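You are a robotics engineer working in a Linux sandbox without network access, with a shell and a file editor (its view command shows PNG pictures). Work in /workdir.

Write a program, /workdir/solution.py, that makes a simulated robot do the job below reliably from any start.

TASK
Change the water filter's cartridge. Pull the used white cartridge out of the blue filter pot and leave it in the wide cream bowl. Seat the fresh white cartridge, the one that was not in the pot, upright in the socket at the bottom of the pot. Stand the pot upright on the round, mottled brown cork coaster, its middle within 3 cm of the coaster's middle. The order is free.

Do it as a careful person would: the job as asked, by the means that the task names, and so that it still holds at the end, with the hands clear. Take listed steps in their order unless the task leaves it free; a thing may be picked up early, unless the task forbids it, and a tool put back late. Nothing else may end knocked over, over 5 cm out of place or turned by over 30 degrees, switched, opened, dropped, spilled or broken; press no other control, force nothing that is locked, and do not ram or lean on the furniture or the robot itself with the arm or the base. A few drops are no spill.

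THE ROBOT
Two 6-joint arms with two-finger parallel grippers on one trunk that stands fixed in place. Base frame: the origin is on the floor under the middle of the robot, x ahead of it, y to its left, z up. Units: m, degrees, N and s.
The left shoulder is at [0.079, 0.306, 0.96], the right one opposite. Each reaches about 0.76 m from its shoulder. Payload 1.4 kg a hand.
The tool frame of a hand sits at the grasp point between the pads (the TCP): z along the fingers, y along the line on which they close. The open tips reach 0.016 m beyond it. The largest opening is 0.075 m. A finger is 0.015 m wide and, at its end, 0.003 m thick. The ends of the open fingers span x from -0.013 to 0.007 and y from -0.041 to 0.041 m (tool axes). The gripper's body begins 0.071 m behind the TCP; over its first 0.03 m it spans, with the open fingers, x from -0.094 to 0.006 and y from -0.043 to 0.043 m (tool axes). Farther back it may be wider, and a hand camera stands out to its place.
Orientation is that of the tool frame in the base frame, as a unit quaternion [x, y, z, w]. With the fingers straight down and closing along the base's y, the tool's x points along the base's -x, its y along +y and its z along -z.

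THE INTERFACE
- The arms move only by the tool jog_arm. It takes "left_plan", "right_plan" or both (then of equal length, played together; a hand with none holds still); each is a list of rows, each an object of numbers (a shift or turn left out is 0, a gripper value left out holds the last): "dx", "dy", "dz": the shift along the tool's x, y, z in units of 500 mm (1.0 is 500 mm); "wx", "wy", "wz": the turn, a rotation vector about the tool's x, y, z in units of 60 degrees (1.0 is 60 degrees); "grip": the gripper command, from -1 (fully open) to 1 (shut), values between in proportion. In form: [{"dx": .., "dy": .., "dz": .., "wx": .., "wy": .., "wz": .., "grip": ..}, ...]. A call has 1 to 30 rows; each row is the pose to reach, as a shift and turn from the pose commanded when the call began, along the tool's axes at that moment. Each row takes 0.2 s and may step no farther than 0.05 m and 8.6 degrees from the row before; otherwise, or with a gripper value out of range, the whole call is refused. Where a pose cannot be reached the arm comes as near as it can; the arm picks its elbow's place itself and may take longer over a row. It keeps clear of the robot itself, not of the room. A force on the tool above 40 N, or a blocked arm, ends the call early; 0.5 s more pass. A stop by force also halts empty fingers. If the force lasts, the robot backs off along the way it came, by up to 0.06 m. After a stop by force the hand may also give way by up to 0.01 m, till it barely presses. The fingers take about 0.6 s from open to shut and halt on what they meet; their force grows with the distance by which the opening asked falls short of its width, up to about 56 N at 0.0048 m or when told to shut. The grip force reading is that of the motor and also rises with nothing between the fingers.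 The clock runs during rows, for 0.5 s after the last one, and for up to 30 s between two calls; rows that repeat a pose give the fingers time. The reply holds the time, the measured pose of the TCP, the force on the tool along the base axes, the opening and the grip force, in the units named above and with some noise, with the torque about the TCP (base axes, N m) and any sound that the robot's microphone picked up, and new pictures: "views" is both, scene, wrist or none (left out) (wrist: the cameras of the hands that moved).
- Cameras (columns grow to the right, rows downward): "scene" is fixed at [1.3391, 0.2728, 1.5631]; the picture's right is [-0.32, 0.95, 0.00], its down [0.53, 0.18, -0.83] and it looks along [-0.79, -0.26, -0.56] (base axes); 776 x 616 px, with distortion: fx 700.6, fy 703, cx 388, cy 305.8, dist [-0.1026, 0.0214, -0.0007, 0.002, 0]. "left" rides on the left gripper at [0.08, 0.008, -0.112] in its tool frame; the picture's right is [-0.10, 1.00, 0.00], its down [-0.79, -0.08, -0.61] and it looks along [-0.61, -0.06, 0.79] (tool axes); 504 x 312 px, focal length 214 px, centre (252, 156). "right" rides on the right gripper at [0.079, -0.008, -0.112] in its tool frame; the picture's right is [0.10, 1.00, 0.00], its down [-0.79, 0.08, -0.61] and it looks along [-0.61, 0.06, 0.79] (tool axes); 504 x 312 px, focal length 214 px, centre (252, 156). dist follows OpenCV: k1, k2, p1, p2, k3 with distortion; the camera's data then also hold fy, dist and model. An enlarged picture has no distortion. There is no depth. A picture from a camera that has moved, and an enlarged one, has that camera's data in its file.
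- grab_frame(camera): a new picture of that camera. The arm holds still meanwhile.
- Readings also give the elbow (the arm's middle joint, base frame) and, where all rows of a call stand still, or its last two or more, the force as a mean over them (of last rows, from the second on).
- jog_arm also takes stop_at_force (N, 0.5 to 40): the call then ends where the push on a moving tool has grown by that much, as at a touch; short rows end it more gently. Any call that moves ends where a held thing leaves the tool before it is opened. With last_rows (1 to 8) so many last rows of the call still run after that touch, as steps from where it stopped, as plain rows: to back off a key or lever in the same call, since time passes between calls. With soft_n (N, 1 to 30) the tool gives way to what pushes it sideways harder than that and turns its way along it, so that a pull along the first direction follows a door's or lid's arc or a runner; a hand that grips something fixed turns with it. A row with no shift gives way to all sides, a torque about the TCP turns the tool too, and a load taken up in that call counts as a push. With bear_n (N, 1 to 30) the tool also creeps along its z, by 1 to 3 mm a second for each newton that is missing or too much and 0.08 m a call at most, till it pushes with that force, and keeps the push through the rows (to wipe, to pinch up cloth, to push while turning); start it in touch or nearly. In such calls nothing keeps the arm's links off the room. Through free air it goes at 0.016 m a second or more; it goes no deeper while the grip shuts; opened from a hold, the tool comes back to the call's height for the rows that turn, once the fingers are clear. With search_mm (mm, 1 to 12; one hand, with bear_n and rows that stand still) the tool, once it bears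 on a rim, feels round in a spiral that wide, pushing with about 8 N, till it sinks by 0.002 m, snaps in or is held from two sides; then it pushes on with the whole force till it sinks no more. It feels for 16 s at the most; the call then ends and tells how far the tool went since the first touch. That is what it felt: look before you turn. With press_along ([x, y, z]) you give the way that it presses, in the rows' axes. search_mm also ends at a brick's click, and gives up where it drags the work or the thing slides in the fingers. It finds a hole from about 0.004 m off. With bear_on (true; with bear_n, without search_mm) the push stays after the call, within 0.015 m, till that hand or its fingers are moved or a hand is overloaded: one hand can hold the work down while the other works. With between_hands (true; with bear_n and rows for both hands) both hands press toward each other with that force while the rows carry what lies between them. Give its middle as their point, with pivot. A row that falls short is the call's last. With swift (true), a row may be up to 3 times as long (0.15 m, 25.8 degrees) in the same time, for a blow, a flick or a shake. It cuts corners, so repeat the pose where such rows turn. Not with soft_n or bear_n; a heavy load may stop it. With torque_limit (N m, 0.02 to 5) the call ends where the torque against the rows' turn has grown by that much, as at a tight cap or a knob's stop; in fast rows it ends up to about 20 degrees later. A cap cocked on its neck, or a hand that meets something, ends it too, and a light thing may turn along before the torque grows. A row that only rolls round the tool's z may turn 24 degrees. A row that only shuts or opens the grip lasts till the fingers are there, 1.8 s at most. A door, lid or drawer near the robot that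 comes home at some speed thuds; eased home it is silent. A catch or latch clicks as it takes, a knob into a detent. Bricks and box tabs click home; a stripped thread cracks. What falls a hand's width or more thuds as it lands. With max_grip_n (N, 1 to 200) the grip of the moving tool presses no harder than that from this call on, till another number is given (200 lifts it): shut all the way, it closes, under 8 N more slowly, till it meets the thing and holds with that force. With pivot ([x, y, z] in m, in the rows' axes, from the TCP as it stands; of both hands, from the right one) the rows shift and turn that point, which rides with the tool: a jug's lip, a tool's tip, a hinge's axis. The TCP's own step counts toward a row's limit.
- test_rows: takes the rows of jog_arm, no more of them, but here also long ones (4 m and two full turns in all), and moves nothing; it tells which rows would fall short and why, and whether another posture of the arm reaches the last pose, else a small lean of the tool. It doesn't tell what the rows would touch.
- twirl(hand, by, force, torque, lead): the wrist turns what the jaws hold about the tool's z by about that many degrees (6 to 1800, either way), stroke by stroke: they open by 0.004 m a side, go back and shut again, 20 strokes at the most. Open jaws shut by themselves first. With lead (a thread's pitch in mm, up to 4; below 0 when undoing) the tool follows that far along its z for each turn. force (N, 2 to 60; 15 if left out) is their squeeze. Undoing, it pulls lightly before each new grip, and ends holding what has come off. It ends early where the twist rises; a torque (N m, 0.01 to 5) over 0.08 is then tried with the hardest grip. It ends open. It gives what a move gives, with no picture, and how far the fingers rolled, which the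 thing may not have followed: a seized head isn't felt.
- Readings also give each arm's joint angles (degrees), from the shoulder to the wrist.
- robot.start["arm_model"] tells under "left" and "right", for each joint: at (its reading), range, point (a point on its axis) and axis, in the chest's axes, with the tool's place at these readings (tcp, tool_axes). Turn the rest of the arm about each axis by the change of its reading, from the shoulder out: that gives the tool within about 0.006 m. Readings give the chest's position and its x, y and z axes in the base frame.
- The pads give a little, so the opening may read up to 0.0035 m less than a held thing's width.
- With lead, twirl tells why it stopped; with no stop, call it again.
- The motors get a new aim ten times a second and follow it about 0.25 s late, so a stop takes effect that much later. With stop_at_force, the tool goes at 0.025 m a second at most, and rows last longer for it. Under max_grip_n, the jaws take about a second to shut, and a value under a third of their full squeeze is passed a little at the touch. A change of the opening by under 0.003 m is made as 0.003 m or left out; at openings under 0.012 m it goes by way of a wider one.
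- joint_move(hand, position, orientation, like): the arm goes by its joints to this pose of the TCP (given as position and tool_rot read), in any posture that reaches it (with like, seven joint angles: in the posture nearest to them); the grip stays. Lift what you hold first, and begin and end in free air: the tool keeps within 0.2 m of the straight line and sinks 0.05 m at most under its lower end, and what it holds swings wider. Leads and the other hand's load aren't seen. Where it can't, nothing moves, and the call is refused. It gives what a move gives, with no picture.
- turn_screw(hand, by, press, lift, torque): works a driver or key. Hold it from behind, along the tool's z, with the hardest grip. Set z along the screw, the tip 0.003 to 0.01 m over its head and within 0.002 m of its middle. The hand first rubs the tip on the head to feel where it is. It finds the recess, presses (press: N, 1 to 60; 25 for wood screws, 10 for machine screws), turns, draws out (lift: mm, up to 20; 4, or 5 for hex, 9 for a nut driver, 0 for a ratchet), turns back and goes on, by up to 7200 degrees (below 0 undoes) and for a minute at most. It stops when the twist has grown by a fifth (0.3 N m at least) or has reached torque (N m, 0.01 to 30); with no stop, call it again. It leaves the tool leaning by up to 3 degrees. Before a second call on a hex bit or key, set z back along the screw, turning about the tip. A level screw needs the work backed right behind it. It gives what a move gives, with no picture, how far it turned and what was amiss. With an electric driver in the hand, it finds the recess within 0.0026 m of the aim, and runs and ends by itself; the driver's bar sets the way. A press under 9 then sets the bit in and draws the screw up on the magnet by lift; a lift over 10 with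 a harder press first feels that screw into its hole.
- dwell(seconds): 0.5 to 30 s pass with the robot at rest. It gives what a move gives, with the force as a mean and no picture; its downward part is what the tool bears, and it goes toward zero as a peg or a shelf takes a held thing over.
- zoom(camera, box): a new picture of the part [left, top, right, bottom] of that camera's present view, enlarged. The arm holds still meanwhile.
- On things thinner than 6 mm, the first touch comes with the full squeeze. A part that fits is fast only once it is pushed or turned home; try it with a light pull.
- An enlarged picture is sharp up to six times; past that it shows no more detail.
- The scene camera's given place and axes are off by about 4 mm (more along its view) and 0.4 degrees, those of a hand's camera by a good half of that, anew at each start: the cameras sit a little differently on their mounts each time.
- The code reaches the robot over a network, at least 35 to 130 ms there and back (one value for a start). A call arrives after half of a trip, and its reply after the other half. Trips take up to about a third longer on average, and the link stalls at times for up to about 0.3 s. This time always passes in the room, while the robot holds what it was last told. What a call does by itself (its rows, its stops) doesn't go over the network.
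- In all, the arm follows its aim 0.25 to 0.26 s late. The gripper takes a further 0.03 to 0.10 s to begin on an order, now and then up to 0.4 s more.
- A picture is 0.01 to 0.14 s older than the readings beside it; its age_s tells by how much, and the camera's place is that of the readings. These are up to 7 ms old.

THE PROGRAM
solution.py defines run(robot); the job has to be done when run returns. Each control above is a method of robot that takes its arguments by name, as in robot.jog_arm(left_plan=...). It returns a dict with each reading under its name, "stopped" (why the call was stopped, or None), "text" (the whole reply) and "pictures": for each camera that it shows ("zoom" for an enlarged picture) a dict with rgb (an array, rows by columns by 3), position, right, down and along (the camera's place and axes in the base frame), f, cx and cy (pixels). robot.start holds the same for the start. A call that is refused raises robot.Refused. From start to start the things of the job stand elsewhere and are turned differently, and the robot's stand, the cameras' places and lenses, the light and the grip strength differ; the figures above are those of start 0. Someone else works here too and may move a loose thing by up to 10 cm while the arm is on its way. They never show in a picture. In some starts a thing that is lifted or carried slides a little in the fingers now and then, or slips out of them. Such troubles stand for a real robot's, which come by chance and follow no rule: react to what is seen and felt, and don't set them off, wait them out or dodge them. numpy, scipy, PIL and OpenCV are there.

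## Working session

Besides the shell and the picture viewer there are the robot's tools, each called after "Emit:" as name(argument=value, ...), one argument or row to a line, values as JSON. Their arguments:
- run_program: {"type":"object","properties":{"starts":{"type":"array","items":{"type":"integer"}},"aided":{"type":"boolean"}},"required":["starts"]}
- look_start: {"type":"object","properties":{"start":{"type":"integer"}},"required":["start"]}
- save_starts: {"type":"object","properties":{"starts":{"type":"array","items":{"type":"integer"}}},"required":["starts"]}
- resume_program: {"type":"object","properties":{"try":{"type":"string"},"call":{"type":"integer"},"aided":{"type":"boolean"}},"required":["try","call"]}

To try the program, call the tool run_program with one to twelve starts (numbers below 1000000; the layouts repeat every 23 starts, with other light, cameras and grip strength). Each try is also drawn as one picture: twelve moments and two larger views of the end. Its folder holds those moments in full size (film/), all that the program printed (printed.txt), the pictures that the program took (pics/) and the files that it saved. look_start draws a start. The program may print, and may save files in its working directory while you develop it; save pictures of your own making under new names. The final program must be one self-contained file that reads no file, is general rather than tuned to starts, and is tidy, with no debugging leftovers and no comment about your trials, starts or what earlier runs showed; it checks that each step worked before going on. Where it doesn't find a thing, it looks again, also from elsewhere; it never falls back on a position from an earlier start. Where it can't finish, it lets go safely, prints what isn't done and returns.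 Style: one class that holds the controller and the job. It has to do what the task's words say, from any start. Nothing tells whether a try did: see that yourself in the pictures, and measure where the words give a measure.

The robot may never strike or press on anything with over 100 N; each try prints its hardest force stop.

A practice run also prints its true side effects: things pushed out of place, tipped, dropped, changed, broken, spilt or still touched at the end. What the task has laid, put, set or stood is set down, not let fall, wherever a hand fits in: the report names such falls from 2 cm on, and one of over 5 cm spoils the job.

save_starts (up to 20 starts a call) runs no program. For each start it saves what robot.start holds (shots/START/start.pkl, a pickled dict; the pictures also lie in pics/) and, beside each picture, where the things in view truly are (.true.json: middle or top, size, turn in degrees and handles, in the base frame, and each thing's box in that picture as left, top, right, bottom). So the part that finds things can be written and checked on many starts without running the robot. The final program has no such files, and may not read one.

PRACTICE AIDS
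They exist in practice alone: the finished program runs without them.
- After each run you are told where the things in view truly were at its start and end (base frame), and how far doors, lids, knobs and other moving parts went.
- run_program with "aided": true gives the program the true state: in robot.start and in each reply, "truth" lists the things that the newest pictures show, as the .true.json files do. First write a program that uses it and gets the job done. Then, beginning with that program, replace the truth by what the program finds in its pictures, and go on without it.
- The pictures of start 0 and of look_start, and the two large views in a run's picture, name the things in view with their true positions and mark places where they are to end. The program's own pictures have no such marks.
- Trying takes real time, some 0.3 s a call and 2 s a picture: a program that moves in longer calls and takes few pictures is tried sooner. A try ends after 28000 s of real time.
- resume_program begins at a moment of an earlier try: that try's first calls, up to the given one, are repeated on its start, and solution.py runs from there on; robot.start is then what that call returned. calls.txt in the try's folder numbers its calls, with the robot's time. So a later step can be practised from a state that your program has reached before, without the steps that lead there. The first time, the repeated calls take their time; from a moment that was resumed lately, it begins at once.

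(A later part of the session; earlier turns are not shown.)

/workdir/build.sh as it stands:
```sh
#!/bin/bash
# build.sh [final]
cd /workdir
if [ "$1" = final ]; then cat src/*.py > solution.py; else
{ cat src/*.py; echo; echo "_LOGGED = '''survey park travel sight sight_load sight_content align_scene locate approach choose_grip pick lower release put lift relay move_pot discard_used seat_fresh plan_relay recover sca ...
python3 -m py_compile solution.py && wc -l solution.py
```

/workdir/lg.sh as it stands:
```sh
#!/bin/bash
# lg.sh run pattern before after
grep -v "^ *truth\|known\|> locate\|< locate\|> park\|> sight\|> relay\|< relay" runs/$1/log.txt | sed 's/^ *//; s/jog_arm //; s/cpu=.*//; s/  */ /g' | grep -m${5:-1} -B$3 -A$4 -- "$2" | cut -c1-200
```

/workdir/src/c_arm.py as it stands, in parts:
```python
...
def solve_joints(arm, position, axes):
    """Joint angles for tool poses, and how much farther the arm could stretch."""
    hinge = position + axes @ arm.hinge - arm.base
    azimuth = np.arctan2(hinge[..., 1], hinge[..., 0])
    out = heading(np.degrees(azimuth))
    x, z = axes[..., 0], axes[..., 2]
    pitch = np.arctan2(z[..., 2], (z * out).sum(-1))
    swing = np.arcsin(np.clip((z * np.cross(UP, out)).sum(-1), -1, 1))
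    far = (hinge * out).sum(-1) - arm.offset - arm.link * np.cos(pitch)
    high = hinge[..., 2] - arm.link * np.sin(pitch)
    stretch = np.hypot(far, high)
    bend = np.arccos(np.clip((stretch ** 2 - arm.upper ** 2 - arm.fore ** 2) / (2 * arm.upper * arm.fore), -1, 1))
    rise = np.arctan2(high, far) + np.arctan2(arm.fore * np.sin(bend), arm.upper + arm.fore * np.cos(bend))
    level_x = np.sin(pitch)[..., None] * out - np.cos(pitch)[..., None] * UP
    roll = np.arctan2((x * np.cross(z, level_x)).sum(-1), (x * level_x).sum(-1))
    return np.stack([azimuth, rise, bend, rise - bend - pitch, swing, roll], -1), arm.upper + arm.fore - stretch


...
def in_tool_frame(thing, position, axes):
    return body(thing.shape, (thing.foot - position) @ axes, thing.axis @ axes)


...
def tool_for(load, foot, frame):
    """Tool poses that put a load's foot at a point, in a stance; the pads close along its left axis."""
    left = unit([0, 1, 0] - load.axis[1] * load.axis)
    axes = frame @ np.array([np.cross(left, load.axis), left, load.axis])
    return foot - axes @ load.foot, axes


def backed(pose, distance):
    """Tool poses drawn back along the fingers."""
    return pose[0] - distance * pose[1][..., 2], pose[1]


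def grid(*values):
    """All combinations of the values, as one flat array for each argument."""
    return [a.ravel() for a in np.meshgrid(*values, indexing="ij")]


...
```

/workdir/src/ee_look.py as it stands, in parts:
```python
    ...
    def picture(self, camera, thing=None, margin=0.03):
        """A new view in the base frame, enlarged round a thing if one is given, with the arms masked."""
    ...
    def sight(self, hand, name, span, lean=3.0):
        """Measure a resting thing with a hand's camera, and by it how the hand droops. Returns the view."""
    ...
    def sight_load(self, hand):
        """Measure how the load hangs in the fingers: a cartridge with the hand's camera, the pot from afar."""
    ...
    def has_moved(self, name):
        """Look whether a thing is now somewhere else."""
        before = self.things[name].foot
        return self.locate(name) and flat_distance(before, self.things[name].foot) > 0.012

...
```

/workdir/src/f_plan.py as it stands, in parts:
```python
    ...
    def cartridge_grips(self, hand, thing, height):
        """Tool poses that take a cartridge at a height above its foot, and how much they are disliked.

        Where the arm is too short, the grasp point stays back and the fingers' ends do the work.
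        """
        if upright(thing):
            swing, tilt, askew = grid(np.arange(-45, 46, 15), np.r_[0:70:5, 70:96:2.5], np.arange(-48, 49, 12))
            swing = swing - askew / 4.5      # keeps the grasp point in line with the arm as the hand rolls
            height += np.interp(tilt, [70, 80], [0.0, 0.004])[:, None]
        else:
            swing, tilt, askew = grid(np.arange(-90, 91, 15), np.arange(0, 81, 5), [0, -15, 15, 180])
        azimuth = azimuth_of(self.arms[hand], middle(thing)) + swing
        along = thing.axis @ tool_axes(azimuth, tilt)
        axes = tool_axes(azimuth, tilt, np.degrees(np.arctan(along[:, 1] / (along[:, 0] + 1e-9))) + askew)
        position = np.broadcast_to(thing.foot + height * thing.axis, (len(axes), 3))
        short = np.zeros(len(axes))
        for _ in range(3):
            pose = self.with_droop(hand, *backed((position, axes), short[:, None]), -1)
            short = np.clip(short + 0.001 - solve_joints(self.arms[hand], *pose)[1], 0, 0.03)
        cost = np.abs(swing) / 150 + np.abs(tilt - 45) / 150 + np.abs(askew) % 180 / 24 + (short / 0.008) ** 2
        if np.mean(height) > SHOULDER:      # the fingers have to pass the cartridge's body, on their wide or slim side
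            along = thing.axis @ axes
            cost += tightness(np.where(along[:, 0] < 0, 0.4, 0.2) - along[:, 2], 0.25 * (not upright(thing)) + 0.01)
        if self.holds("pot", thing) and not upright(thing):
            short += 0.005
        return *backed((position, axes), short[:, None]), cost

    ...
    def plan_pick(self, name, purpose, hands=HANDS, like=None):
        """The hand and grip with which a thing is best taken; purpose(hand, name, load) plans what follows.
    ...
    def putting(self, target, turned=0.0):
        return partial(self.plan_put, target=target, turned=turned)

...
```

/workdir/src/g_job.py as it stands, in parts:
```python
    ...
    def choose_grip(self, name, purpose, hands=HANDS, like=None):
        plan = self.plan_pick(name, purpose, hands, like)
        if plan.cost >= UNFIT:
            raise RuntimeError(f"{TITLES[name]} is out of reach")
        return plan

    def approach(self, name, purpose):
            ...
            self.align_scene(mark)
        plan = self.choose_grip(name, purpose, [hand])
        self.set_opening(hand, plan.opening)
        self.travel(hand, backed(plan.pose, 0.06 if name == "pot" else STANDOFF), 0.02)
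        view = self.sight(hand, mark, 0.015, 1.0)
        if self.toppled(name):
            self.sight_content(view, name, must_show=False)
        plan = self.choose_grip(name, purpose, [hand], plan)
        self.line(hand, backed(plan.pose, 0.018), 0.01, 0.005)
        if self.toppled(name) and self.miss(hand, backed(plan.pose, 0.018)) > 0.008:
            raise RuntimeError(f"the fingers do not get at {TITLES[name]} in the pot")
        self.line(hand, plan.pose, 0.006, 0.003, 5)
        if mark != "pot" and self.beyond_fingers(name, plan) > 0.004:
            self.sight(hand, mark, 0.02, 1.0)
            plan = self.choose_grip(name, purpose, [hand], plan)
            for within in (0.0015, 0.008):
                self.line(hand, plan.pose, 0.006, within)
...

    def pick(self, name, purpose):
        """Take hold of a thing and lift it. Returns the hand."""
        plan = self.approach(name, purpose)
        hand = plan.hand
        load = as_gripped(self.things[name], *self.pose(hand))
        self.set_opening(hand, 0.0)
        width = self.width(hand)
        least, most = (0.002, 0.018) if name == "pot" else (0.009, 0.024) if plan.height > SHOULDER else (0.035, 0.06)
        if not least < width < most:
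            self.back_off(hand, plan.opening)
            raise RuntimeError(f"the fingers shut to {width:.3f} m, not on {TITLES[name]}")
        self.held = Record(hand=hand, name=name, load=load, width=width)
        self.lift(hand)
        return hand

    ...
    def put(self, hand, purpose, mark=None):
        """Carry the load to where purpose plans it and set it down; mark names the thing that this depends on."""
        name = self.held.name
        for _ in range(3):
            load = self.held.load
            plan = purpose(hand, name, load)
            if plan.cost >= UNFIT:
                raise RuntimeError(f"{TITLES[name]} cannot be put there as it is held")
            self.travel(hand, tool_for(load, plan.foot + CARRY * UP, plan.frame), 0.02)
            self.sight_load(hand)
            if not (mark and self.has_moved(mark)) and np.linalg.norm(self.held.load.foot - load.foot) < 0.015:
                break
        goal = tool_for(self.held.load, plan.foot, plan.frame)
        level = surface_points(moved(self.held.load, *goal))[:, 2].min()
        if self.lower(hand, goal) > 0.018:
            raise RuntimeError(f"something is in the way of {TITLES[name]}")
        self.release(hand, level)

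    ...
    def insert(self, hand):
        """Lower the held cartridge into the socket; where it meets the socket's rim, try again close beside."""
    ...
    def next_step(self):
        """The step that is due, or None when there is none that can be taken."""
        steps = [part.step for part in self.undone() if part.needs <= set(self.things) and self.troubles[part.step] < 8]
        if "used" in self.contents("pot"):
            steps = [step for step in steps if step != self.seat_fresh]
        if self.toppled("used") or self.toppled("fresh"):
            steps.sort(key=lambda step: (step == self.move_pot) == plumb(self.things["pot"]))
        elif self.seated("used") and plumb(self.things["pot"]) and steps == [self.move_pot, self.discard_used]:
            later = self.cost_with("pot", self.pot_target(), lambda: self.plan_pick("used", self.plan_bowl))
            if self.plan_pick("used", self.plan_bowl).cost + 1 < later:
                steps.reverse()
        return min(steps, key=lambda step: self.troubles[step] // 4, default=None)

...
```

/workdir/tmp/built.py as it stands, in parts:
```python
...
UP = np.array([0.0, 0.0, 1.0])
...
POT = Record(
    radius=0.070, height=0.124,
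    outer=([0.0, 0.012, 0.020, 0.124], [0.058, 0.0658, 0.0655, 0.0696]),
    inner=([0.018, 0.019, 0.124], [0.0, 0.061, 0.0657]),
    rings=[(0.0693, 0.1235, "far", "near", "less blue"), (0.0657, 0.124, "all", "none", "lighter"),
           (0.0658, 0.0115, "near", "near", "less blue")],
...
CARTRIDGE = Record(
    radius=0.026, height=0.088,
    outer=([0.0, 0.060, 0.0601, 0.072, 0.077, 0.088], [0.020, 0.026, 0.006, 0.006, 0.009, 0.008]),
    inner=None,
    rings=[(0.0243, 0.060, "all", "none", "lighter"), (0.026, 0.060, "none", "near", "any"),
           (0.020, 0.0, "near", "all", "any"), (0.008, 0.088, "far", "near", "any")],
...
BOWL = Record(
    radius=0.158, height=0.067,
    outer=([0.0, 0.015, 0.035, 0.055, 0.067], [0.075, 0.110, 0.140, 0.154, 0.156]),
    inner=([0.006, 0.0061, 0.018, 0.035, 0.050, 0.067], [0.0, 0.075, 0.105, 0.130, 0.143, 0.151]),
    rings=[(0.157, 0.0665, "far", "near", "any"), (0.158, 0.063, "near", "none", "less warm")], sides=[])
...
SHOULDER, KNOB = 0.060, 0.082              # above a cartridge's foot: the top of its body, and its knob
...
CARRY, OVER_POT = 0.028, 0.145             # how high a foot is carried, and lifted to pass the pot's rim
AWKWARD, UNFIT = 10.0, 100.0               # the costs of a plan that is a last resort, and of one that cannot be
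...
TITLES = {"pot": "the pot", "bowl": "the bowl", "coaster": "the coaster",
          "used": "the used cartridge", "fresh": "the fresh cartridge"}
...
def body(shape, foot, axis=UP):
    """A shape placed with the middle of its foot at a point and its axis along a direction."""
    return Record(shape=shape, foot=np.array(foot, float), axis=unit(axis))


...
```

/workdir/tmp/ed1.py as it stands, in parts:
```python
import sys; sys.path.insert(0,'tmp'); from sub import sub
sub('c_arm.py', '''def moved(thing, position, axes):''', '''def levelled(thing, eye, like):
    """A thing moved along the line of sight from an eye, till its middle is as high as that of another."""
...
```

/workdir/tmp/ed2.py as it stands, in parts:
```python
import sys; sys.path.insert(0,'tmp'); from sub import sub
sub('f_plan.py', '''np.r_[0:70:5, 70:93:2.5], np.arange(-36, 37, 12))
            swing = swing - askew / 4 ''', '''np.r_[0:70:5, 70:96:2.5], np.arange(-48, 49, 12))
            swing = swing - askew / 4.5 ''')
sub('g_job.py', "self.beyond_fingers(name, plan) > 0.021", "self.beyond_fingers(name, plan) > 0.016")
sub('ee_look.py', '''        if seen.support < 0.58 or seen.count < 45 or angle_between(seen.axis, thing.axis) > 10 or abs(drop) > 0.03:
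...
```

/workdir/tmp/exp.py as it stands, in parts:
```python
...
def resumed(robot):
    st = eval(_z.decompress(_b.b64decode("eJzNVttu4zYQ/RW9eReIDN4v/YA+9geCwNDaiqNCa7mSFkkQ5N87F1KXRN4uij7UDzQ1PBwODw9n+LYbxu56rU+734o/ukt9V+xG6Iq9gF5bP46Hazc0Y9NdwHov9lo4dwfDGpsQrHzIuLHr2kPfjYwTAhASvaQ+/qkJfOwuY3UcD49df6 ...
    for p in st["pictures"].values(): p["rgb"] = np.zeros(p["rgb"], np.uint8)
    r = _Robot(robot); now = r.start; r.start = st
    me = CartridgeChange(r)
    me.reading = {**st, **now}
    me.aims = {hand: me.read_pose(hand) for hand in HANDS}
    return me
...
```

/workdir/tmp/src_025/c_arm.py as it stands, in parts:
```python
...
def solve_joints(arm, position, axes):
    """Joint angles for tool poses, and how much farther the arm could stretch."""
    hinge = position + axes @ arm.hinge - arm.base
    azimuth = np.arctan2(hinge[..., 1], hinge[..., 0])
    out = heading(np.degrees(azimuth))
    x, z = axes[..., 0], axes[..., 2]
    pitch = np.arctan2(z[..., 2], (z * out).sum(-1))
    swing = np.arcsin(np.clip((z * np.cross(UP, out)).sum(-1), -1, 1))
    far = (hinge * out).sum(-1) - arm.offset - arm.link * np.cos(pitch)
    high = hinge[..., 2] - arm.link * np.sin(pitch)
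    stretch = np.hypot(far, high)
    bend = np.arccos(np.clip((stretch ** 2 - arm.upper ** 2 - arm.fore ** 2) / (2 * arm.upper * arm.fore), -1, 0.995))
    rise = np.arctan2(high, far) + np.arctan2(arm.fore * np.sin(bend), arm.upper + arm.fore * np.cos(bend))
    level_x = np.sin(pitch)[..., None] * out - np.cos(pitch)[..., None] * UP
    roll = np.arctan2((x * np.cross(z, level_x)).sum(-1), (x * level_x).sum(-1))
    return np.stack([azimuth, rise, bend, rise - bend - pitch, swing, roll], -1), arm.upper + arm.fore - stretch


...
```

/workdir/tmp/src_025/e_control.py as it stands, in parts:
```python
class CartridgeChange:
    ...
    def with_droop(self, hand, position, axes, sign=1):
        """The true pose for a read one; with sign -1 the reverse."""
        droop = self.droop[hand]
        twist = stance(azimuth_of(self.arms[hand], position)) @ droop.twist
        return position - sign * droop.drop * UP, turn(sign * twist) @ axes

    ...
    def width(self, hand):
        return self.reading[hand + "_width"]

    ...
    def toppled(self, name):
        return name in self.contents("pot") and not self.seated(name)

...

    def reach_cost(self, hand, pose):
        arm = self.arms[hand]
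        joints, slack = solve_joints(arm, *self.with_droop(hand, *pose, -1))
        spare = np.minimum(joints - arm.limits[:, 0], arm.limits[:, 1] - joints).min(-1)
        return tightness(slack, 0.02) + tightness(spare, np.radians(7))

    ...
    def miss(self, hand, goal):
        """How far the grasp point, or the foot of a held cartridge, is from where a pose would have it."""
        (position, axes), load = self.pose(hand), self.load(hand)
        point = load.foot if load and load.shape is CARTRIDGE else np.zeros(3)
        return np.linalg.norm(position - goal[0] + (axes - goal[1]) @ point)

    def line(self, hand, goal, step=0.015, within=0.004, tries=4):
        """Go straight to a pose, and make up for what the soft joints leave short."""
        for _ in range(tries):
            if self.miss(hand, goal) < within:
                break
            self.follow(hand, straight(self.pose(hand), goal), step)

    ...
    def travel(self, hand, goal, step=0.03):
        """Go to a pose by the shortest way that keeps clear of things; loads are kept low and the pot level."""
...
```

```bash
cd /workdir && python3 - <<'EOF'
import sys; sys.path.insert(0,'tmp'); from sub import sub
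sub('g_job.py', '''self.plan_pick("used", self.plan_bowl).cost + 1 < later:''', '''self.plan_pick("used", self.plan_bowl).cost < later + 0.7:''')
sub('g_job.py', '''        """The step that is due, or None when there is none that can be taken."""''',
'''        """The step that is due, or None when there is none that can be taken.

        The pot is emptied before it is carried, unless its cartridge is much easier to get at on the coaster.
        """''')
EOF
./build.sh && OMP_NUM_THREADS=1 python3 t5.py 4 13 15 | cut -c1-250
```

```text
1853 solution.py
 4 pot r 0.33 r0.62 t55 sw-16 ro0 o40 | used now 99.00 later l 0.31 r0.43 t45 sw-0 ro0 o40 rho0.045 lean5 | fresh r 6.00 r0.75 t78 sw-11 ro47 o40 via [0.65 0.1 ]r 2.60 r0.76 t85 sw8 ro-36 o40 then l 0.13 r0.62 t50 sw0 ro0 o40 3s
13 pot l 0.23 r0.63 t55 sw-1 ro0 o40 | used now 5.62 later l 3.77 r0.48 t50 sw0 ro0 o40 rho0.085 lean31 | fresh l 6.34 r0.75 t78 sw11 ro-47 o40 via [0.57 0.02]r 0.03 r0.61 t50 sw0 ro0 o40 then l 0.12 r0.58 t50 sw0 ro0 o40 3s
15 pot r 0.17 r0.51 t50 sw-0 ro0 o40 | used now 2.73 later l 1.36 r0.49 t50 sw0 ro0 o40 rho0.045 lean18 | fresh r 7.59 r0.75 t78 sw11 ro-47 o40 via [ 0.53 -0.1 ]r 3.07 r0.77 t85 sw8 ro-36 o40 then l 0.12 r0.62 t50 sw0 ro0 o40 3s
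```

Emit:
run_program(
  starts=[15,61,50],
  aided=true,
)

```text
start 15: the program ran to its end; ended at 369 s after 241 calls; force stops 0; side effects: none; picture: runs/027_start15/film.png
truly, at the start (base frame, m): filter cartridge middle [0.531, -0.1, 0.978], turned -90.0 degrees; stoneware fruit bowl middle [0.807, 0.139, 0.948], turned -12.0 degrees; filter cartridge middle [0.808, -0.14, 0.958], turned 119.0 degrees; water filter pot middle [0.531, -0.1, 0.976], turned -90.0 degrees; cork coaster middle [0.502, 0.089, 0.917], turned -86.0 degrees
truly, at the end (base frame, m): filter cartridge middle [0.75, 0.147, 0.964], turned -42.0 degrees; stoneware fruit bowl middle [0.807, 0.139, 0.948], turned -12.0 degrees; filter cartridge middle [0.506, 0.092, 0.984], turned 102.0 degrees; water filter pot middle [0.505, 0.092, 0.982], turned -62.0 degrees; cork coaster middle [0.503, 0.089, 0.917], turned -86.0 degrees
truly, parts that move: island top drawer slides from 0 (shut) to 440 (open) mm: 0 at the start, 0 to 0 on the way, 0 at the end; island middle drawer slides from 0 (shut) to 440 (open) mm: 0 at the start, 0 to 0 on the way, 0 at the end
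Trouble: the fingers shut to 0.000 m, not on the fresh cartridge.
Trouble: the fresh cartridge is not where it was seen.
The job is done.

start 61: the program ran to its end; ended at 1999 s after 892 calls; force stops 0; side effects: cartridge on the floor; picture: runs/027_start61/film.png
truly, at the start (base frame, m): filter cartridge middle [0.531, -0.1, 0.978], turned -90.0 degrees; stoneware fruit bowl middle [0.807, 0.139, 0.948], turned -12.0 degrees; filter cartridge middle [0.808, -0.14, 0.958], turned 119.0 degrees; water filter pot middle [0.531, -0.1, 0.976], turned -90.0 degrees; cork coaster middle [0.502, 0.089, 0.917], turned -86.0 degrees
truly, at the end (base frame, m): filter cartridge middle [0.76, 0.147, 0.964], turned -48.0 degrees; stoneware fruit bowl middle [0.807, 0.139, 0.948], turned -12.0 degrees; filter cartridge middle [0.897, -0.499, 0.025], turned -118.0 degrees; water filter pot middle [0.507, 0.093, 0.982], turned -86.0 degrees; cork coaster middle [0.504, 0.088, 0.917], turned -86.0 degrees
truly, parts that move: island top drawer slides from 0 (shut) to 440 (open) mm: 0 at the start, 0 to 0 on the way, 0 at the end
Trouble: the fresh cartridge is just out of reach.
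Trouble: the fingers shut to 0.000 m, not on the fresh cartridge.
Not found: the fresh cartridge.
Not done: the fresh cartridge is not in the socket.

start 50: the program ran to its end; ended at 325 s after 230 calls; force stops 1, the hardest at 40 N; side effects: none; picture: runs/027_start50/film.png
truly, at the start (base frame, m): filter cartridge middle [0.651, -0.057, 0.978], turned -45.0 degrees; stoneware fruit bowl middle [0.725, 0.325, 0.948], turned -127.0 degrees; filter cartridge middle [0.754, 0.01, 0.958], turned -97.0 degrees; water filter pot middle [0.651, -0.057, 0.976], turned -45.0 degrees; cork coaster middle [0.427, 0.078, 0.917], turned -103.0 degrees
truly, at the end (base frame, m): filter cartridge middle [0.695, 0.317, 0.964], turned -6.0 degrees; stoneware fruit bowl middle [0.725, 0.325, 0.948], turned -127.0 degrees; filter cartridge middle [0.427, 0.076, 0.984], turned -66.0 degrees; water filter pot middle [0.427, 0.078, 0.982], turned -42.0 degrees
Trouble: stopped in row 2 (left hand): the force on the tool passed its limit at 40 N (the readings are from after the stop); the commanded pose is now the measured one.
Trouble: the fresh cartridge slipped out of the fingers.
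The job is done.
```

```bash
cd /workdir; sed -n '/^> seat_fresh/,$p' runs/027_start15/log.txt | grep -v "known\|> locate\|< locate\|> park\|truth \(water\|cork\|stone\)\|> sight\|> choose" | sed 's/^ *//; s/jog_arm //; s/cpu=.*//; s/  */ /g' | head -110 | cut -c1-185
```

```text
> seat_fresh
> relay fresh plan_socket
> plan_relay fresh plan_socket 12.0823
< plan_relay <[ 0.53 -0.1 0.914] [0. 0. 1.]> 
> carry fresh f
> pick fresh f
> approach fresh f
< choose_grip {cost=3.6037, hand=right, pose=([ 0.8067 -0.1423 1.0003] z=[ 0.9193 0.3837 -0.0872]), height=0.0820, opening=0.0400} 
> travel right ([ 0.6673 -0.1977 1.1103] z=[ 0.8358 0.3505 -0.4226])
#97 right n=18 t=140.2 p=[0.6662, -0.2007, 1.1003] F=[-4.9, -1.2, -2.7] w=0.04 g=0.1 
fit[30] used d=[ 6.2163 -0.1469 -4.9296] lean=1.1 sup=0.81 n=153
< sight view drop=-14.1 twist=[-0.8552 -4.5185 0. ] thing=<[ 0.8192 -0.1384 0.914 ] [0. 0. 1.]> 
< choose_grip {cost=4.6226, hand=right, pose=([ 0.8136 -0.1408 1. ] z=[ 0.9226 0.3857 -0. ]), height=0.0820, opening=0.0400} 
> travel right ([ 0.7766 -0.1562 1. ] z=[ 0.9226 0.3857 -0. ]) 0.0200
#99 right n=12 t=144.0 p=[0.7759, -0.159, 0.9893] F=[1.4, -0.6, 0.8] w=0.04 g=0.1 
fit[31] used d=[ 5.0926 -3.5984 -1.741 ] lean=1.2 sup=0.88 n=146
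< sight view drop=-16.8 twist=[-0.6193 -3.3965 0. ] thing=<[ 0.8225 -0.142 0.914 ] [0. 0. 1.]> 
< choose_grip {cost=4.7391, hand=right, pose=([ 0.8163 -0.1446 1. ] z=[0.9247 0.3807 0. ]), height=0.0820, opening=0.0400} 
#101 right n=7 t=146.3 p=[0.7999, -0.1496, 0.9859] F=[-8.6, -2.3, -0.2] w=0.04 g=0.1 
#102 right n=17 t=150.2 p=[0.8187, -0.1435, 0.982] F=[8.3, 1.9, -0.8] w=0.04 g=0.1 
< approach {cost=4.7391, hand=right, pose=([ 0.8163 -0.1446 1. ] z=[0.9247 0.3807 0. ]), height=0.0820, opening=0.0400} 
#103 right n=3 t=151.6 p=[0.8164, -0.1437, 0.9794] F=[4.2, -0.2, 0.6] w=0.0 g=44.8 
#104 right n=3 t=153.1 p=[0.8171, -0.144, 0.9823] F=[-0.7, -0.9, -0.4] w=0.04 g=0.0 
#105 right n=12 t=156.1 p=[0.7654, -0.1499, 1.0252] F=[-2.3, 0.3, 1.9] w=0.04 g=0.1 
! pick: RuntimeError('the fingers shut to 0.000 m, not on the fresh cartridge')
! carry: RuntimeError('the fingers shut to 0.000 m, not on the fresh cartridge')
! relay: RuntimeError('the fingers shut to 0.000 m, not on the fresh cartridge')
! seat_fresh: RuntimeError('the fingers shut to 0.000 m, not on the fresh cartridge')
> recover
> travel right ([ 0.3046 -0.4142 1.13 ] z=[ 0.5826 -0.2717 -0.766 ])
#106 right n=21 t=160.9 p=[0.3055, -0.4145, 1.1118] F=[-0.4, 1.5, -3.5] w=0.04 g=0.0 
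> survey
fit[32] pot d=[ 0.0627 0.0504 -0.1159] lean=0.6 sup=0.89 n=222
fit[33] bowl d=[ 3.5726 6.2862 -8.2033] lean=0.8 sup=0.94 n=95
fit[34] coaster d=[0. 0. 0.] lean=0.0 sup=0.00 n=0
fit[35] used d=[-1.0376 -8.4074 -0.3214] lean=0.0 sup=0.06 n=199
fit[36] used d=[-0.6071 -1.2819 0.1109] lean=0.8 sup=0.18 n=197
fit[37] used d=[ 0.3822 0.8084 -1.4101] lean=0.5 sup=1.00 n=189
fit[38] used d=[ 2.5609 5.771 -7.653 ] lean=1.0 sup=0.98 n=147
< survey [] 
truth filter cartridge [0.75, 0.147, 0.964] [0.92, 1.008] {'tilt': 0}
truth filter cartridge' [0.803, -0.209, 0.939] [0.898, 0.98] {'tilt': 84}
> seat_fresh
> relay fresh plan_socket
> plan_relay fresh plan_socket 100.0000
< plan_relay <[ 0.561 -0.171 0.934] [-0.7036 0.7036 0.0993]> 
> carry fresh f
> pick fresh f
> approach fresh f
< choose_grip {cost=1.4181, hand=right, pose=([ 0.7734 -0.2277 0.9421] z=[ 0.8997 0.1094 -0.4226]), height=0.0820, opening=0.0400} 
> travel right ([ 0.7138 -0.2349 1.0521] z=[ 0.8997 0.1094 -0.4226])
#116 right n=19 t=186.0 p=[0.7119, -0.2374, 1.0399] F=[-6.4, -1.8, -1.6] w=0.04 g=0.0 
fit[39] used d=[7.4625 0.0109 0.3392] lean=0.4 sup=0.98 n=193
< sight view drop=-16.6 twist=[-0.6435 -3.3423 0. ] thing=<[ 0.852 -0.1881 0.934 ] [-0.8662 -0.4898 0.0993]> 
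< choose_grip {cost=1.7065, hand=right, pose=([ 0.781 -0.2283 0.9421] z=[ 0.933 0.1119 -0.342 ]), height=0.0820, opening=0.0400} 
> travel right ([ 0.7437 -0.2328 0.9558] z=[ 0.933 0.1119 -0.342 ]) 0.0200
#118 right n=9 t=188.5 p=[0.743, -0.2335, 0.9492] F=[0.1, -0.4, 1.4] w=0.04 g=0.0 
#119 right n=2 t=189.5 p=[0.7443, -0.2333, 0.9373] F=[0.1, 0.9, 2.0] w=0.04 g=0.1 
fit[40] used d=[1.276 1.2117 0.4373] lean=2.3 sup=0.85 n=137
! sight: RuntimeError('the fresh cartridge is not where it was seen')
! approach: RuntimeError('the fresh cartridge is not where it was seen')
! pick: RuntimeError('the fresh cartridge is not where it was seen')
! carry: RuntimeError('the fresh cartridge is not where it was seen')
! relay: RuntimeError('the fresh cartridge is not where it was seen')
! seat_fresh: RuntimeError('the fresh cartridge is not where it was seen')
> recover
#121 right n=3 t=190.9 p=[0.7424, -0.2338, 0.9398] F=[-0.1, -0.3, -3.2] w=0.04 g=0.1 
> travel right ([ 0.3046 -0.4142 1.13 ] z=[ 0.5826 -0.2717 -0.766 ])
#122 right n=20 t=195.5 p=[0.3051, -0.4137, 1.1101] F=[-1.3, 1.7, -5.0] w=0.04 g=0.0 
> survey
fit[41] pot d=[ 0.0151 0.0756 -0.1098] lean=0.6 sup=0.89 n=222
fit[42] bowl d=[ 3.3495 6.0041 -8.0262] lean=0.8 sup=0.94 n=95
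fit[43] coaster d=[0. 0. 0.] lean=0.0 sup=0.00 n=0
fit[44] used d=[ 0.3845 0.7919 -1.4094] lean=0.5 sup=1.00 n=189
fit[45] used d=[ 2.7211 5.9256 -7.6143] lean=1.0 sup=0.97 n=147
< survey [] 
truth filter cartridge [0.75, 0.147, 0.964] [0.92, 1.008] {'tilt': 0}
truth filter cartridge' [0.803, -0.209, 0.939] [0.898, 0.98] {'tilt': 84}
> seat_fresh
> relay fresh plan_socket
> plan_relay fresh plan_socket 100.0000
< plan_relay <[ 0.53 -0.0962 0.934 ] [-0. -0.9951 0.0993]> 
> carry fresh f
> pick fresh f
> approach fresh f
< choose_grip {cost=1.6023, hand=right, pose=([ 0.7734 -0.2277 0.9421] z=[ 0.8997 0.1094 -0.4226]), height=0.0820, opening=0.0400} 
> travel right ([ 0.7138 -0.2349 1.0521] z=[ 0.8997 0.1094 -0.4226])
#130 right n=19 t=217.8 p=[0.7119, -0.2377, 1.0386] F=[-0.6, 0.6, 0.6] w=0.04 g=0.0 
fit[46] used d=[ 7.3548 -0.0503 0.1951] lean=0.4 sup=0.98 n=193
< sight view drop=-16.5 twist=[-0.6573 -3.311 -0. ] thing=<[ 0.852 -0.1882 0.934 ] [-0.8664 -0.4894 0.0993]> 
< choose_grip {cost=1.5568, hand=right, pose=([ 0.7809 -0.2283 0.9421] z=[ 0.933 0.1119 -0.342 ]), height=0.0820, opening=0.0400} 
> travel right ([ 0.7436 -0.2328 0.9558] z=[ 0.933 0.1119 -0.342 ]) 0.0200
#132 right n=9 t=220.4 p=[0.7432, -0.2339, 0.9499] F=[1.4, 0.2, 2.6] w=0.04 g=0.0 
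#133 right n=2 t=221.5 p=[0.7443, -0.2334, 0.9368] F=[-2.0, 0.1, 3.0] w=0.04 g=0.2 
fit[47] used d=[ 2.4244 -0.4738 0.7787] lean=0.2 sup=0.93 n=136
< sight view drop=-15.8 twist=[-0.6794 -3.2608 -0. ] thing=<[ 0.8544 -0.1887 0.934 ] [-0.8676 -0.4872 0.0993]> 
< choose_grip {cost=1.5202, hand=right, pose=([ 0.7832 -0.2286 0.9421] z=[ 0.9331 0.111 -0.342 ]), height=0.0820, opening=0.0400} 
#135 right n=6 t=223.4 p=[0.7663, -0.23, 0.9298] F=[-6.8, 0.0, -0.6] w=0.04 g=0.0 
#136 right n=8 t=225.5 p=[0.7824, -0.2279, 0.9262] F=[-7.8, -1.4, -0.1] w=0.04 g=0.1 
< approach {cost=1.5202, hand=right, pose=([ 0.7832 -0.2286 0.9421] z=[ 0.9331 0.111 -0.342 ]), height=0.0820, opening=0.0400} 
#137 right n=3 t=227.2 p=[0.7827, -0.228, 0.9264] F=[-8.9, -1.8, -0.3] w=0.0166 g=58.3 
> lift right
#138 right n=7 t=229.2 p=[0.7722, -0.2298, 0.9287] F=[0.1, 0.3, -2.1] w=0.0166 g=58.7 
#139 right n=7 t=231.1 p=[0.7707, -0.2285, 0.9435] F=[0.2, -0.2, -2.8] w=0.0166 g=58.5 
#140 right n=3 t=232.3 p=[0.7725, -0.2283, 0.9555] F=[3.9, -0.1, -1.9] w=0.0166 g=58.1 
fit[48] used d=[ 3.2068 -3.6578 2.4178] lean=3.0 sup=1.00 n=65
< sight_load None load=<[-0.0338 -0.0048 0.076 ] [ 0.4148 0.0436 -0.9089]> knob=[ 0.2413 -1.2158 1.4779] world=<[ 0.8473 -0.1921 0.9649] [-0.8901 -0.4483 0.0822]> 
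truth filter cartridge' [0.794, -0.21, 0.967] [0.927, 1.006] {'tilt': 86}
< pick right load=<[-0.0338 -0.0048 0.076 ] [ 0.4148 0.0436 -0.9089]> knob=[ 0.2413 -1.2158 1.4779] world=<[ 0.8473 -0.1921 0.9649] [-0.8901 -0.4483 0.0822]> 
> put right f None
```

```bash
cd /workdir && ./lg.sh 027_start61 "fingers shut" 24 1 1 | cut -c1-185; ./lg.sh 027_start50 "passed its limit" 22 3 1 | cut -c1-185
```

```text
> choose_grip fresh f
< choose_grip {cost=1.8642, hand=right, pose=([ 0.7964 -0.3242 0.9421] z=[ 0.9078 0.2427 -0.342 ]), height=0.0820, opening=0.0400} 
#116 right n=3 t=195.1 p=[0.1293, -0.5613, 1.1157] F=[0.2, 1.2, -2.9] w=0.0394 g=0.1 
> travel right ([ 0.738 -0.3381 1.0521] z=[ 0.9078 0.2427 -0.342 ])
#117 right n=25 t=200.9 p=[0.7358, -0.3408, 1.0429] F=[-8.4, 0.1, -2.6] w=0.0394 g=0.1 
fit[39] used d=[ 9.9434 7.2613 -1.3668] lean=1.0 sup=0.94 n=193
< sight view drop=-16.9 twist=[-0.9825 -3.2639 0. ] thing=<[ 0.8685 -0.2666 0.934 ] [-0.7658 -0.6354 0.0993]> 
> choose_grip fresh f ['right']
< choose_grip {cost=2.3434, hand=right, pose=([ 0.8057 -0.3187 0.9421] z=[ 0.9059 0.2496 -0.342 ]), height=0.0820, opening=0.0400} 
> travel right ([ 0.7695 -0.3287 0.9558] z=[ 0.9059 0.2496 -0.342 ]) 0.0200
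#119 right n=9 t=203.6 p=[0.7686, -0.3313, 0.947] F=[-3.5, 0.5, 1.3] w=0.0394 g=0.0 
#120 right n=2 t=204.6 p=[0.7699, -0.3284, 0.9404] F=[-1.3, 0.0, 1.3] w=0.0394 g=0.0 
fit[40] used d=[ 0.1582 1.0809 -0.361 ] lean=2.5 sup=0.87 n=141
< sight view drop=-15.4 twist=[-0.9298 -3.3235 -0. ] thing=<[ 0.8702 -0.2671 0.934 ] [-0.7707 -0.6294 0.0993]> 
> choose_grip fresh f ['right'] {cost=2.3434, hand=right, pose=([ 0.8057 -0.3187 0.9421] z=[ 0.9059 0.2496 -0.342 ]), height=0.0820, opening=0.0400}
< choose_grip {cost=2.2658, hand=right, pose=([ 0.8052 -0.3192 0.9428] z=[ 0.906 0.2493 -0.342 ]), height=0.0820, opening=0.0400} 
#122 right n=6 t=206.8 p=[0.789, -0.324, 0.9313] F=[-6.4, -0.4, 0.4] w=0.0394 g=0.0 
#123 right n=16 t=210.6 p=[0.8057, -0.3198, 0.9112] F=[8.4, -1.5, -2.6] w=0.0394 g=0.1 heard: thud, thud, thud
#124 right n=11 t=213.4 p=[0.8055, -0.3185, 0.9453] F=[-4.5, 0.2, 0.8] w=0.0394 g=0.1 
#125 right n=11 t=216.2 p=[0.8068, -0.3187, 0.925] F=[4.8, -0.3, 0.6] w=0.0394 g=0.0 
< approach {cost=2.2658, hand=right, pose=([ 0.8052 -0.3192 0.9428] z=[ 0.906 0.2493 -0.342 ]), height=0.0820, opening=0.0400} 
#126 right n=3 t=217.8 p=[0.8065, -0.3184, 0.9225] F=[2.1, -0.7, -0.3] w=0.0 g=39.6 
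#127 right n=3 t=219.5 p=[0.8073, -0.3198, 0.9244] F=[-1.9, -0.4, -0.2] w=0.0402 g=0.1 
#128 right n=10 t=222.1 p=[0.7745, -0.3322, 1.0152] F=[-12.9, 1.0, 2.7] w=0.0398 g=0.1 
! pick: RuntimeError('the fingers shut to 0.000 m, not on the fresh cartridge')
! carry: RuntimeError('the fingers shut to 0.000 m, not on the fresh cartridge')
< choose_grip {cost=0.2142, hand=left, pose=([0.4287 0.0692 1.0214] z=[ 0.5995 -0.375 -0.7071]), height=0.0820, opening=0.0400} 
#63 left n=3 t=86.7 p=[0.4145, 0.0781, 1.0502] F=[-1.8, 0.3, -1.1] w=0.04 g=0.1 
#64 left n=7 t=88.7 p=[0.4277, 0.0686, 1.0359] F=[-2.6, 2.2, -2.0] w=0.04 g=0.1 
< approach {cost=0.2142, hand=left, pose=([0.4287 0.0692 1.0214] z=[ 0.5995 -0.375 -0.7071]), height=0.0820, opening=0.0400} 
#65 left n=3 t=90.2 p=[0.4293, 0.0684, 1.0371] F=[-3.9, 1.6, 0.7] w=0.0164 g=56.8 
> lift left
#66 left n=8 t=92.4 p=[0.4287, 0.0689, 1.0675] F=[-3.4, 1.5, -3.2] w=0.0164 g=57.2 
#67 left n=6 t=94.2 p=[0.4287, 0.0685, 1.0967] F=[0.7, -0.3, -2.4] w=0.0164 g=57.4 
#68 left n=8 t=96.4 p=[0.4254, 0.0713, 1.167] F=[-2.9, 2.4, -4.2] w=0.0164 g=57.1 
fit[22] used d=[-0.9502 0.1117 -1.0892] lean=0.9 sup=0.82 n=155
< sight_load None load=<[ 0.0609 -0.0004 0.0564] [-0.7221 0.0077 -0.6918]> knob=[ 1.7069 0.2152 -0.3735] world=<[0.4265 0.0705 1.0694] [-0.0261 0.0207 0.9994]> 
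< pick left load=<[ 0.0609 -0.0004 0.0564] [-0.7221 0.0077 -0.6918]> knob=[ 1.7069 0.2152 -0.3735] world=<[0.4265 0.0705 1.0694] [-0.0261 0.0207 0.9994]> 
> put left plan_bowl bowl
> travel left ([0.6884 0.3166 1.0328] z=[ 0.79 0.0266 -0.6125]) 0.0200
#70 left n=28 t=103.3 p=[0.688, 0.3119, 1.0485] F=[-9.7, -1.4, -5.4] w=0.0164 g=56.8 
fit[23] used d=[4.7938 2.1607 0.5636] lean=4.3 sup=0.75 n=161
< sight_load None load=<[0.0575 0.0016 0.0598] [-0.673 -0.0238 -0.7392]> knob=[ 2.2961 -0.3038 -0.8001] world=<[0.6994 0.3138 0.9517] [-0.1642 -0.0279 0.986 ]> 
> has_moved bowl
fit[24] bowl d=[1.024 0.1016 2.451 ] lean=0.1 sup=0.93 n=84
< has_moved False 
> lower left ([0.6892 0.3172 1.0049] z=[ 0.747 0.0025 -0.6648])
#73 left n=13 t=107.4 p=[0.6875, 0.3187, 1.0234] F=[-36.2, -1.6, -17.3] w=0.0164 g=57.2 
#74 left n=8 t=108.3 p=[0.6879, 0.3181, 1.0166] F=[8.8, -0.3, 3.2] w=0.0164 g=56.8 stopped in row 2 (left hand): the force on the tool passed its limit at 40 N (the readings are from af
! lower: RuntimeError('stopped in row 2 (left hand): the force on the tool passed its limit at 40 N (the readings are from after the stop); the commanded pose is now the measured one')
! put: RuntimeError('stopped in row 2 (left hand): the force on the tool passed its limit at 40 N (the readings are from after the stop); the commanded pose is now the measured one')
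! carry: RuntimeError('stopped in row 2 (left hand): the force on the tool passed its limit at 40 N (the readings are from after the stop); the commanded pose is now the measured one')
```

```bash
cd /workdir && ./ev.sh 027_start61 100 | tail -22; cat > tmp/ed3.py <<'EOF'
import sys; sys.path.insert(0,'tmp'); from sub import sub
sub('c_arm.py', "(2 * arm.upper * arm.fore), -1, 1))", "(2 * arm.upper * arm.fore), -1, 0.995))")
sub('c_arm.py', '''def grid(*values):''', '''def raised(pose, distance):
    """A tool pose moved upward in the plane of the pads."""
    return pose[0] + distance * np.sign(pose[1][2, 0]) * pose[1][:, 0], pose[1]


def grid(*values):''')
s=open('src/g_job.py').read()
a=s.index('        self.line(hand, backed(plan.pose, 0.018), 0.01, 0.005)'); b=s.index('    def pick(self')
s=s[:a]+'''        if mark != "pot" and self.slack(hand, plan.pose) < 0.008:
            return self.reach_down(name, purpose, plan)
        self.line(hand, backed(plan.pose, 0.018), 0.01, 0.005)
        if self.toppled(name) and self.miss(hand, backed(plan.pose, 0.018)) > 0.008:
            raise RuntimeError(f"the fingers do not get at {TITLES[name]} in the pot")
        self.line(hand, plan.pose, 0.006, 0.003, 5)
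        return plan

    def reach_down(self, name, purpose, plan):
        """An arm sways as it straightens: stretch it above a far cartridge, measure again and only then come down."""
        hand = plan.hand
        for pose in (self.pose(hand), plan.pose):
            self.line(hand, raised(pose, 0.04), 0.01, 0.01, 2)
        self.sight(hand, name, 0.02, 1.0)
        plan = self.choose_grip(name, purpose, [hand], plan)
        for distance in (0.032, 0.024, 0.016, 0.008, 0.0):
            self.line(hand, raised(plan.pose, distance), 0.005, 0.005, 3)
        thing = in_tool_frame(self.things[name], *self.pose(hand))
        if thing.foot[2] + plan.height * thing.axis[2] > 0.015:
            raise RuntimeError(f"{TITLES[name]} is just out of reach")
        return plan

'''+s[b:]
a=s.index('        name = self.held.name\n        for _ in range(3):\n            load'); b=s.index('        goal = tool_for(self.held.load, plan.foot, plan.frame)')
s=s[:a]+'''        def bring():
            plan = purpose(hand, name, self.held.load)
            if plan.cost >= UNFIT:
                raise RuntimeError(f"{TITLES[name]} cannot be put there as it is held")
            self.travel(hand, tool_for(self.held.load, plan.foot + CARRY * UP, plan.frame), 0.02)
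            return plan

        name = self.held.name
        for _ in range(3):
            bring()
            if not (mark and self.has_moved(mark)):
                break
        self.sight_load(hand)
        plan = bring()
'''+s[b:]
open('src/g_job.py','w').write(s)
sub('e_control.py', '''    def reach_cost(self, hand, pose):''', '''    def slack(self, hand, pose):
        """How much farther an arm could stretch than it has to for a pose."""
        return solve_joints(self.arms[hand], *self.with_droop(hand, *pose, -1))[1]

    def reach_cost(self, hand, pose):''')
sub('f_plan.py', '''            pose = self.with_droop(hand, *backed((position, axes), short[:, None]), -1)
            short = np.clip(short + 0.001 - solve_joints(self.arms[hand], *pose)[1], 0, 0.03)
''', '''            short = np.clip(short + 0.002 - self.slack(hand, backed((position, axes), short[:, None])), 0, 0.03)
''')
EOF
python3 tmp/ed3.py; cat mkexp.py base_exp.py
cat > tmp/e_far.py <<'EOF'
LIMIT = 110
def run(robot):
    me = resumed(robot)
    T = body(CARTRIDGE, [0.808, -0.14, 0.914])
    me.things = {"fresh": body(CARTRIDGE, [0.8225, -0.142, 0.914]), "pot": body(POT, [0.505, 0.092, 0.92]), "bowl": body(BOWL, [0.807, 0.139, 0.914])}
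    me.droop["right"] = Record(drop=-0.0168, twist=np.radians([-0.62, -3.4, 0]))
    cnt = [0]
    def scene(tag):
        v = me.picture("scene", T, 0.06)
        cnt[0] += 1
        cv2.imwrite(f"scene_{cnt[0]:02d}_{tag}.png", v.rgb[:, :, ::-1].astype(np.uint8))
        r = me.robot.grab_frame(camera="right")
        cv2.imwrite(f"hand_{cnt[0]:02d}_{tag}.png", np.asarray(r["pictures"]["right"]["rgb"])[:, :, ::-1].astype(np.uint8))
        k = in_tool_frame(me.things["fresh"], *me.pose("right"))
        print(tag, me.reading["right_position"], me.width("right"), "knob", ((k.foot + KNOB * k.axis) * 1000).round(1), [(t["centre"], t.get("tilt")) for t in r["truth"] if "cartridge" in t["name"]][-1:])
    so = me.set_opening
    def set_opening(hand, o):
        if o == 0: scene("before")
        so(hand, o)
        if o == 0: scene("after")
    me.set_opening = set_opening
    try:
        me.pick("fresh", me.putting(body(CARTRIDGE, [0.6, -0.12, 0.914])))
        scene("lifted")
    except Exception:
        print(_tb.format_exc()[-500:]); scene("end")
EOF
python3 mkexp.py 027_start15 tmp/e_far.py && ./build.sh tmp/exp.py
```

```text
< choose_grip {cost=0.1275, hand=left, pose=([0.5258 0.1532 1.031 ] z=[ 0.6717 -0.2209 -0.7071])
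< choose_grip {cost=0.0024, hand=left, pose=([0.5263 0.1525 1.031 ] z=[ 0.6715 -0.2215 -0.7071])
> scan_pot fresh
> scan fresh points True
< scan False 
> scan fresh points
< scan False 
> scan fresh points
< scan False 
> move_pot
> carry pot plan_coaster coaster
< choose_grip {cost=0.0425, hand=left, pose=([0.5446 0.1527 1.031 ] z=[ 0.6135 -0.1917 -0.766 ])
< choose_grip {cost=0.1003, hand=left, pose=([0.5065 0.1549 1.031 ] z=[ 0.7058 -0.0431 -0.7071])
< choose_grip {cost=0.1072, hand=left, pose=([0.5073 0.1532 1.031 ] z=[ 0.7057 -0.0449 -0.7071])
> scan_pot fresh
> scan fresh points True
< scan False 
> scan fresh points
< scan False 
> scan fresh points
< scan False 
> let_go
"""mkexp.py run body.py : experiment that embeds the start data of a run"""
import sys, pickle, base64, zlib, numpy as np
st, calls = pickle.load(open(f'runs/{sys.argv[1]}/calls.pkl','rb'))
st = dict(st); st.pop('truth', None)
st['pictures'] = {k: {a: (b if a != 'rgb' else np.asarray(b).shape) for a, b in p.items()} for k, p in st['pictures'].items()}
blob = base64.b64encode(zlib.compress(repr(st).encode())).decode()
open('tmp/exp.py','w').write(f'''
import base64 as _b, zlib as _z
def resumed(robot):
    st = eval(_z.decompress(_b.b64decode("{blob}")).decode(), {{"array": np.array, "np": np}})
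    for p in st["pictures"].values(): p["rgb"] = np.zeros(p["rgb"], np.uint8)
    r = _Robot(robot); now = r.start; r.start = st
    me = CartridgeChange(r)
    me.reading = {{**st, **now}}
    me.aims = {{hand: me.read_pose(hand) for hand in HANDS}}
    return me
''' + open(sys.argv[2]).read())
import numpy as np, cv2, pickle
from scipy.spatial.transform import Rotation as Rot
IDX=[0,1,3,4,5,6]
def rotm(axis,a):
    x,y,z=axis; K=np.array([[0,-z,y],[z,0,-x],[-y,x,0]])
    return np.eye(3)+np.sin(a)*K+(1-np.cos(a))*K@K
class Arm:
    def __init__(s,m,chest):
        s.at=np.radians(np.array(m['at'])[IDX]); s.rng=np.radians(np.array(m['range'])[IDX])
        s.pt=np.array(m['point'])[IDX]+chest; a=np.array(m['axis'])[IDX]; s.ax=a/np.linalg.norm(a,axis=1)[:,None]
        s.tcp=np.array(m['tcp'])+chest; u,_,v=np.linalg.svd(np.array(m['tool_axes']).T); s.R=u@v
    def fk(s,q):
        R=np.eye(3); t=np.zeros(3); P=[];A=[]
        for i in range(6):
            P.append(R@s.pt[i]+t); A.append(R@s.ax[i])
            Ri=rotm(s.ax[i],q[i]-s.at[i]); t=t+R@(s.pt[i]-Ri@s.pt[i]); R=R@Ri
        return R@s.tcp+t,R@s.R,np.array(P),np.array(A)
    def ik(s,p,R,q=None,n=60):
        q=s.at.copy() if q is None else q.copy()
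        for _ in range(n):
            pp,RR,P,A=s.fk(q)
            e=np.r_[p-pp,0.2*Rot.from_matrix(R@RR.T).as_rotvec()]
            if np.linalg.norm(e)<1e-4: break
            J=np.vstack([np.cross(A,pp-P).T,0.2*A.T])
            d=J.T@np.linalg.solve(J@J.T+1e-4*np.eye(6),e)
            d*=min(1,0.5/np.abs(d).max())
            q=np.clip(q+d,s.rng[:,0],s.rng[:,1])
        return q,np.linalg.norm(e)
def toolR(yaw,tilt,roll=0):
    R0=np.diag([-1.,1,-1])
    return Rot.from_euler('z',yaw,degrees=True).as_matrix()@Rot.from_euler('y',-tilt,degrees=True).as_matrix()@R0@Rot.from_euler('z',roll,degrees=True).as_matrix()
class X:
    def __init__(s,robot):
        s.r=robot; s.last=robot.start; s.log=[]
        s.arm={h:Arm(robot.start['arm_model'][h],np.array(robot.start['chest position'])) for h in('left','right')}
        s.cmd={h:s.pose(h) for h in s.arm}
        s.truth=robot.start.get('truth')
    def pose(s,h): return np.array(s.last[h+'_position']),Rot.from_quat(s.last[h+'_tool_rot']).as_matrix()
    def q(s,h): return np.radians(np.array(s.last[h+'_joint angles'])[IDX])
    def send(s,h,poses,grip=None,tag='',**kw):
        for i in range(0,len(poses),30):
            p0,R0=s.cmd[h]; rows=[]
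            for p,R in poses[i:i+30]:
                d=R0.T@(p-p0)/0.5; w=np.degrees(Rot.from_matrix(R0.T@R).as_rotvec())/60
                row=dict(zip(('dx','dy','dz','wx','wy','wz'),map(float,np.r_[d,w])))
                if grip is not None: row['grip']=grip
                rows.append(row)
            s.last=s.r.jog_arm(**{h+'_plan':rows},**kw); s.cmd[h]=(p,R)
            if s.last['stopped']: break
        pm,Rm=s.pose(h)
        extra=[l for l in s.last['text'].split('\n') if not l.startswith(('t:','left_','right_','chest')) and 'joints allow' not in l]
        print(tag,'t',s.last['t'],'p',pm,'err mm',np.round((pm-p)*1e3,1),'deg',np.round(np.degrees(Rot.from_matrix(Rm@R.T).as_rotvec()),1),'F',s.last[h+'_contact_force'],'w',s.last[h+'_width'],s.last[h+'_grip_force'],s.last['stopped'] or '',extra or '')
        if s.last['stopped']: s.cmd[h]=s.pose(h)
    def line(s,h,p,R=None,step=0.03,hold=1,**kw):
        p0,R0=s.cmd[h]; R=R0 if R is None else R; p=np.array(p,float)
        w=Rot.from_matrix(R0.T@R).as_rotvec()
        n=int(max(1,np.ceil(np.linalg.norm(p-p0)/step),np.ceil(np.degrees(np.linalg.norm(w))/6)))
        s.send(h,[(p0+(p-p0)*k/n,R0@Rot.from_rotvec(w*k/n).as_matrix()) for k in range(1,n+1)]+[(p,R)]*hold,**kw)
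    def joint(s,h,p,R,**kw):
        a=s.arm[h]; q0,_=a.ik(*s.cmd[h],s.q(h)); q1,e=a.ik(np.array(p),R,q0)
        if e>1e-3: print('unreachable',p,e); return False
        n=int(np.ceil(np.degrees(np.abs(q1-q0).sum())/6.5))+1
        while True:
            ps=[a.fk(q0+(q1-q0)*k/n)[:2] for k in range(n+1)]
            if max(np.linalg.norm(ps[i+1][0]-ps[i][0]) for i in range(n))<0.04: break
            n+=1
        s.send(h,ps[1:]+[ps[-1]],**kw); return True
    def snap(s,h,tag=''):
        f=s.r.grab_frame(camera=h)
        s.log.append(dict(h=h,tag=tag,pic=f['pictures'][h],read={k:v for k,v in s.last.items() if k not in('pictures',)},cmd=s.cmd[h],truth=f.get('truth')))
    def az(s,h,p): b=s.arm[h].pt[0]; return np.degrees(np.arctan2(p[1]-b[1],p[0]-b[0]))
    def polar(s,h,az,r,z): b=s.arm[h].pt[0]; return np.array([b[0]+r*np.cos(np.radians(az)),b[1]+r*np.sin(np.radians(az)),z])
    def thing(s,name,k=0):
        l=sorted([t for t in s.truth if name in t['name'] and 'centre' in t],key=lambda t:-t['centre'][2]); return np.array(l[k]['centre'])
    def rise(s,h):
        p,R=s.pose(h); az=s.az(h,p)
        if p[2]<1.0: s.line(h,[p[0],p[1],1.0],tag='up')
        s.joint(h,s.polar(h,az,0.30,1.15),toolR(az,40),tag='rise')
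    def save(s): pickle.dump(dict(log=s.log,start={k:v for k,v in s.r.start.items()}),open('log.pkl','wb'))
1905 solution.py
```

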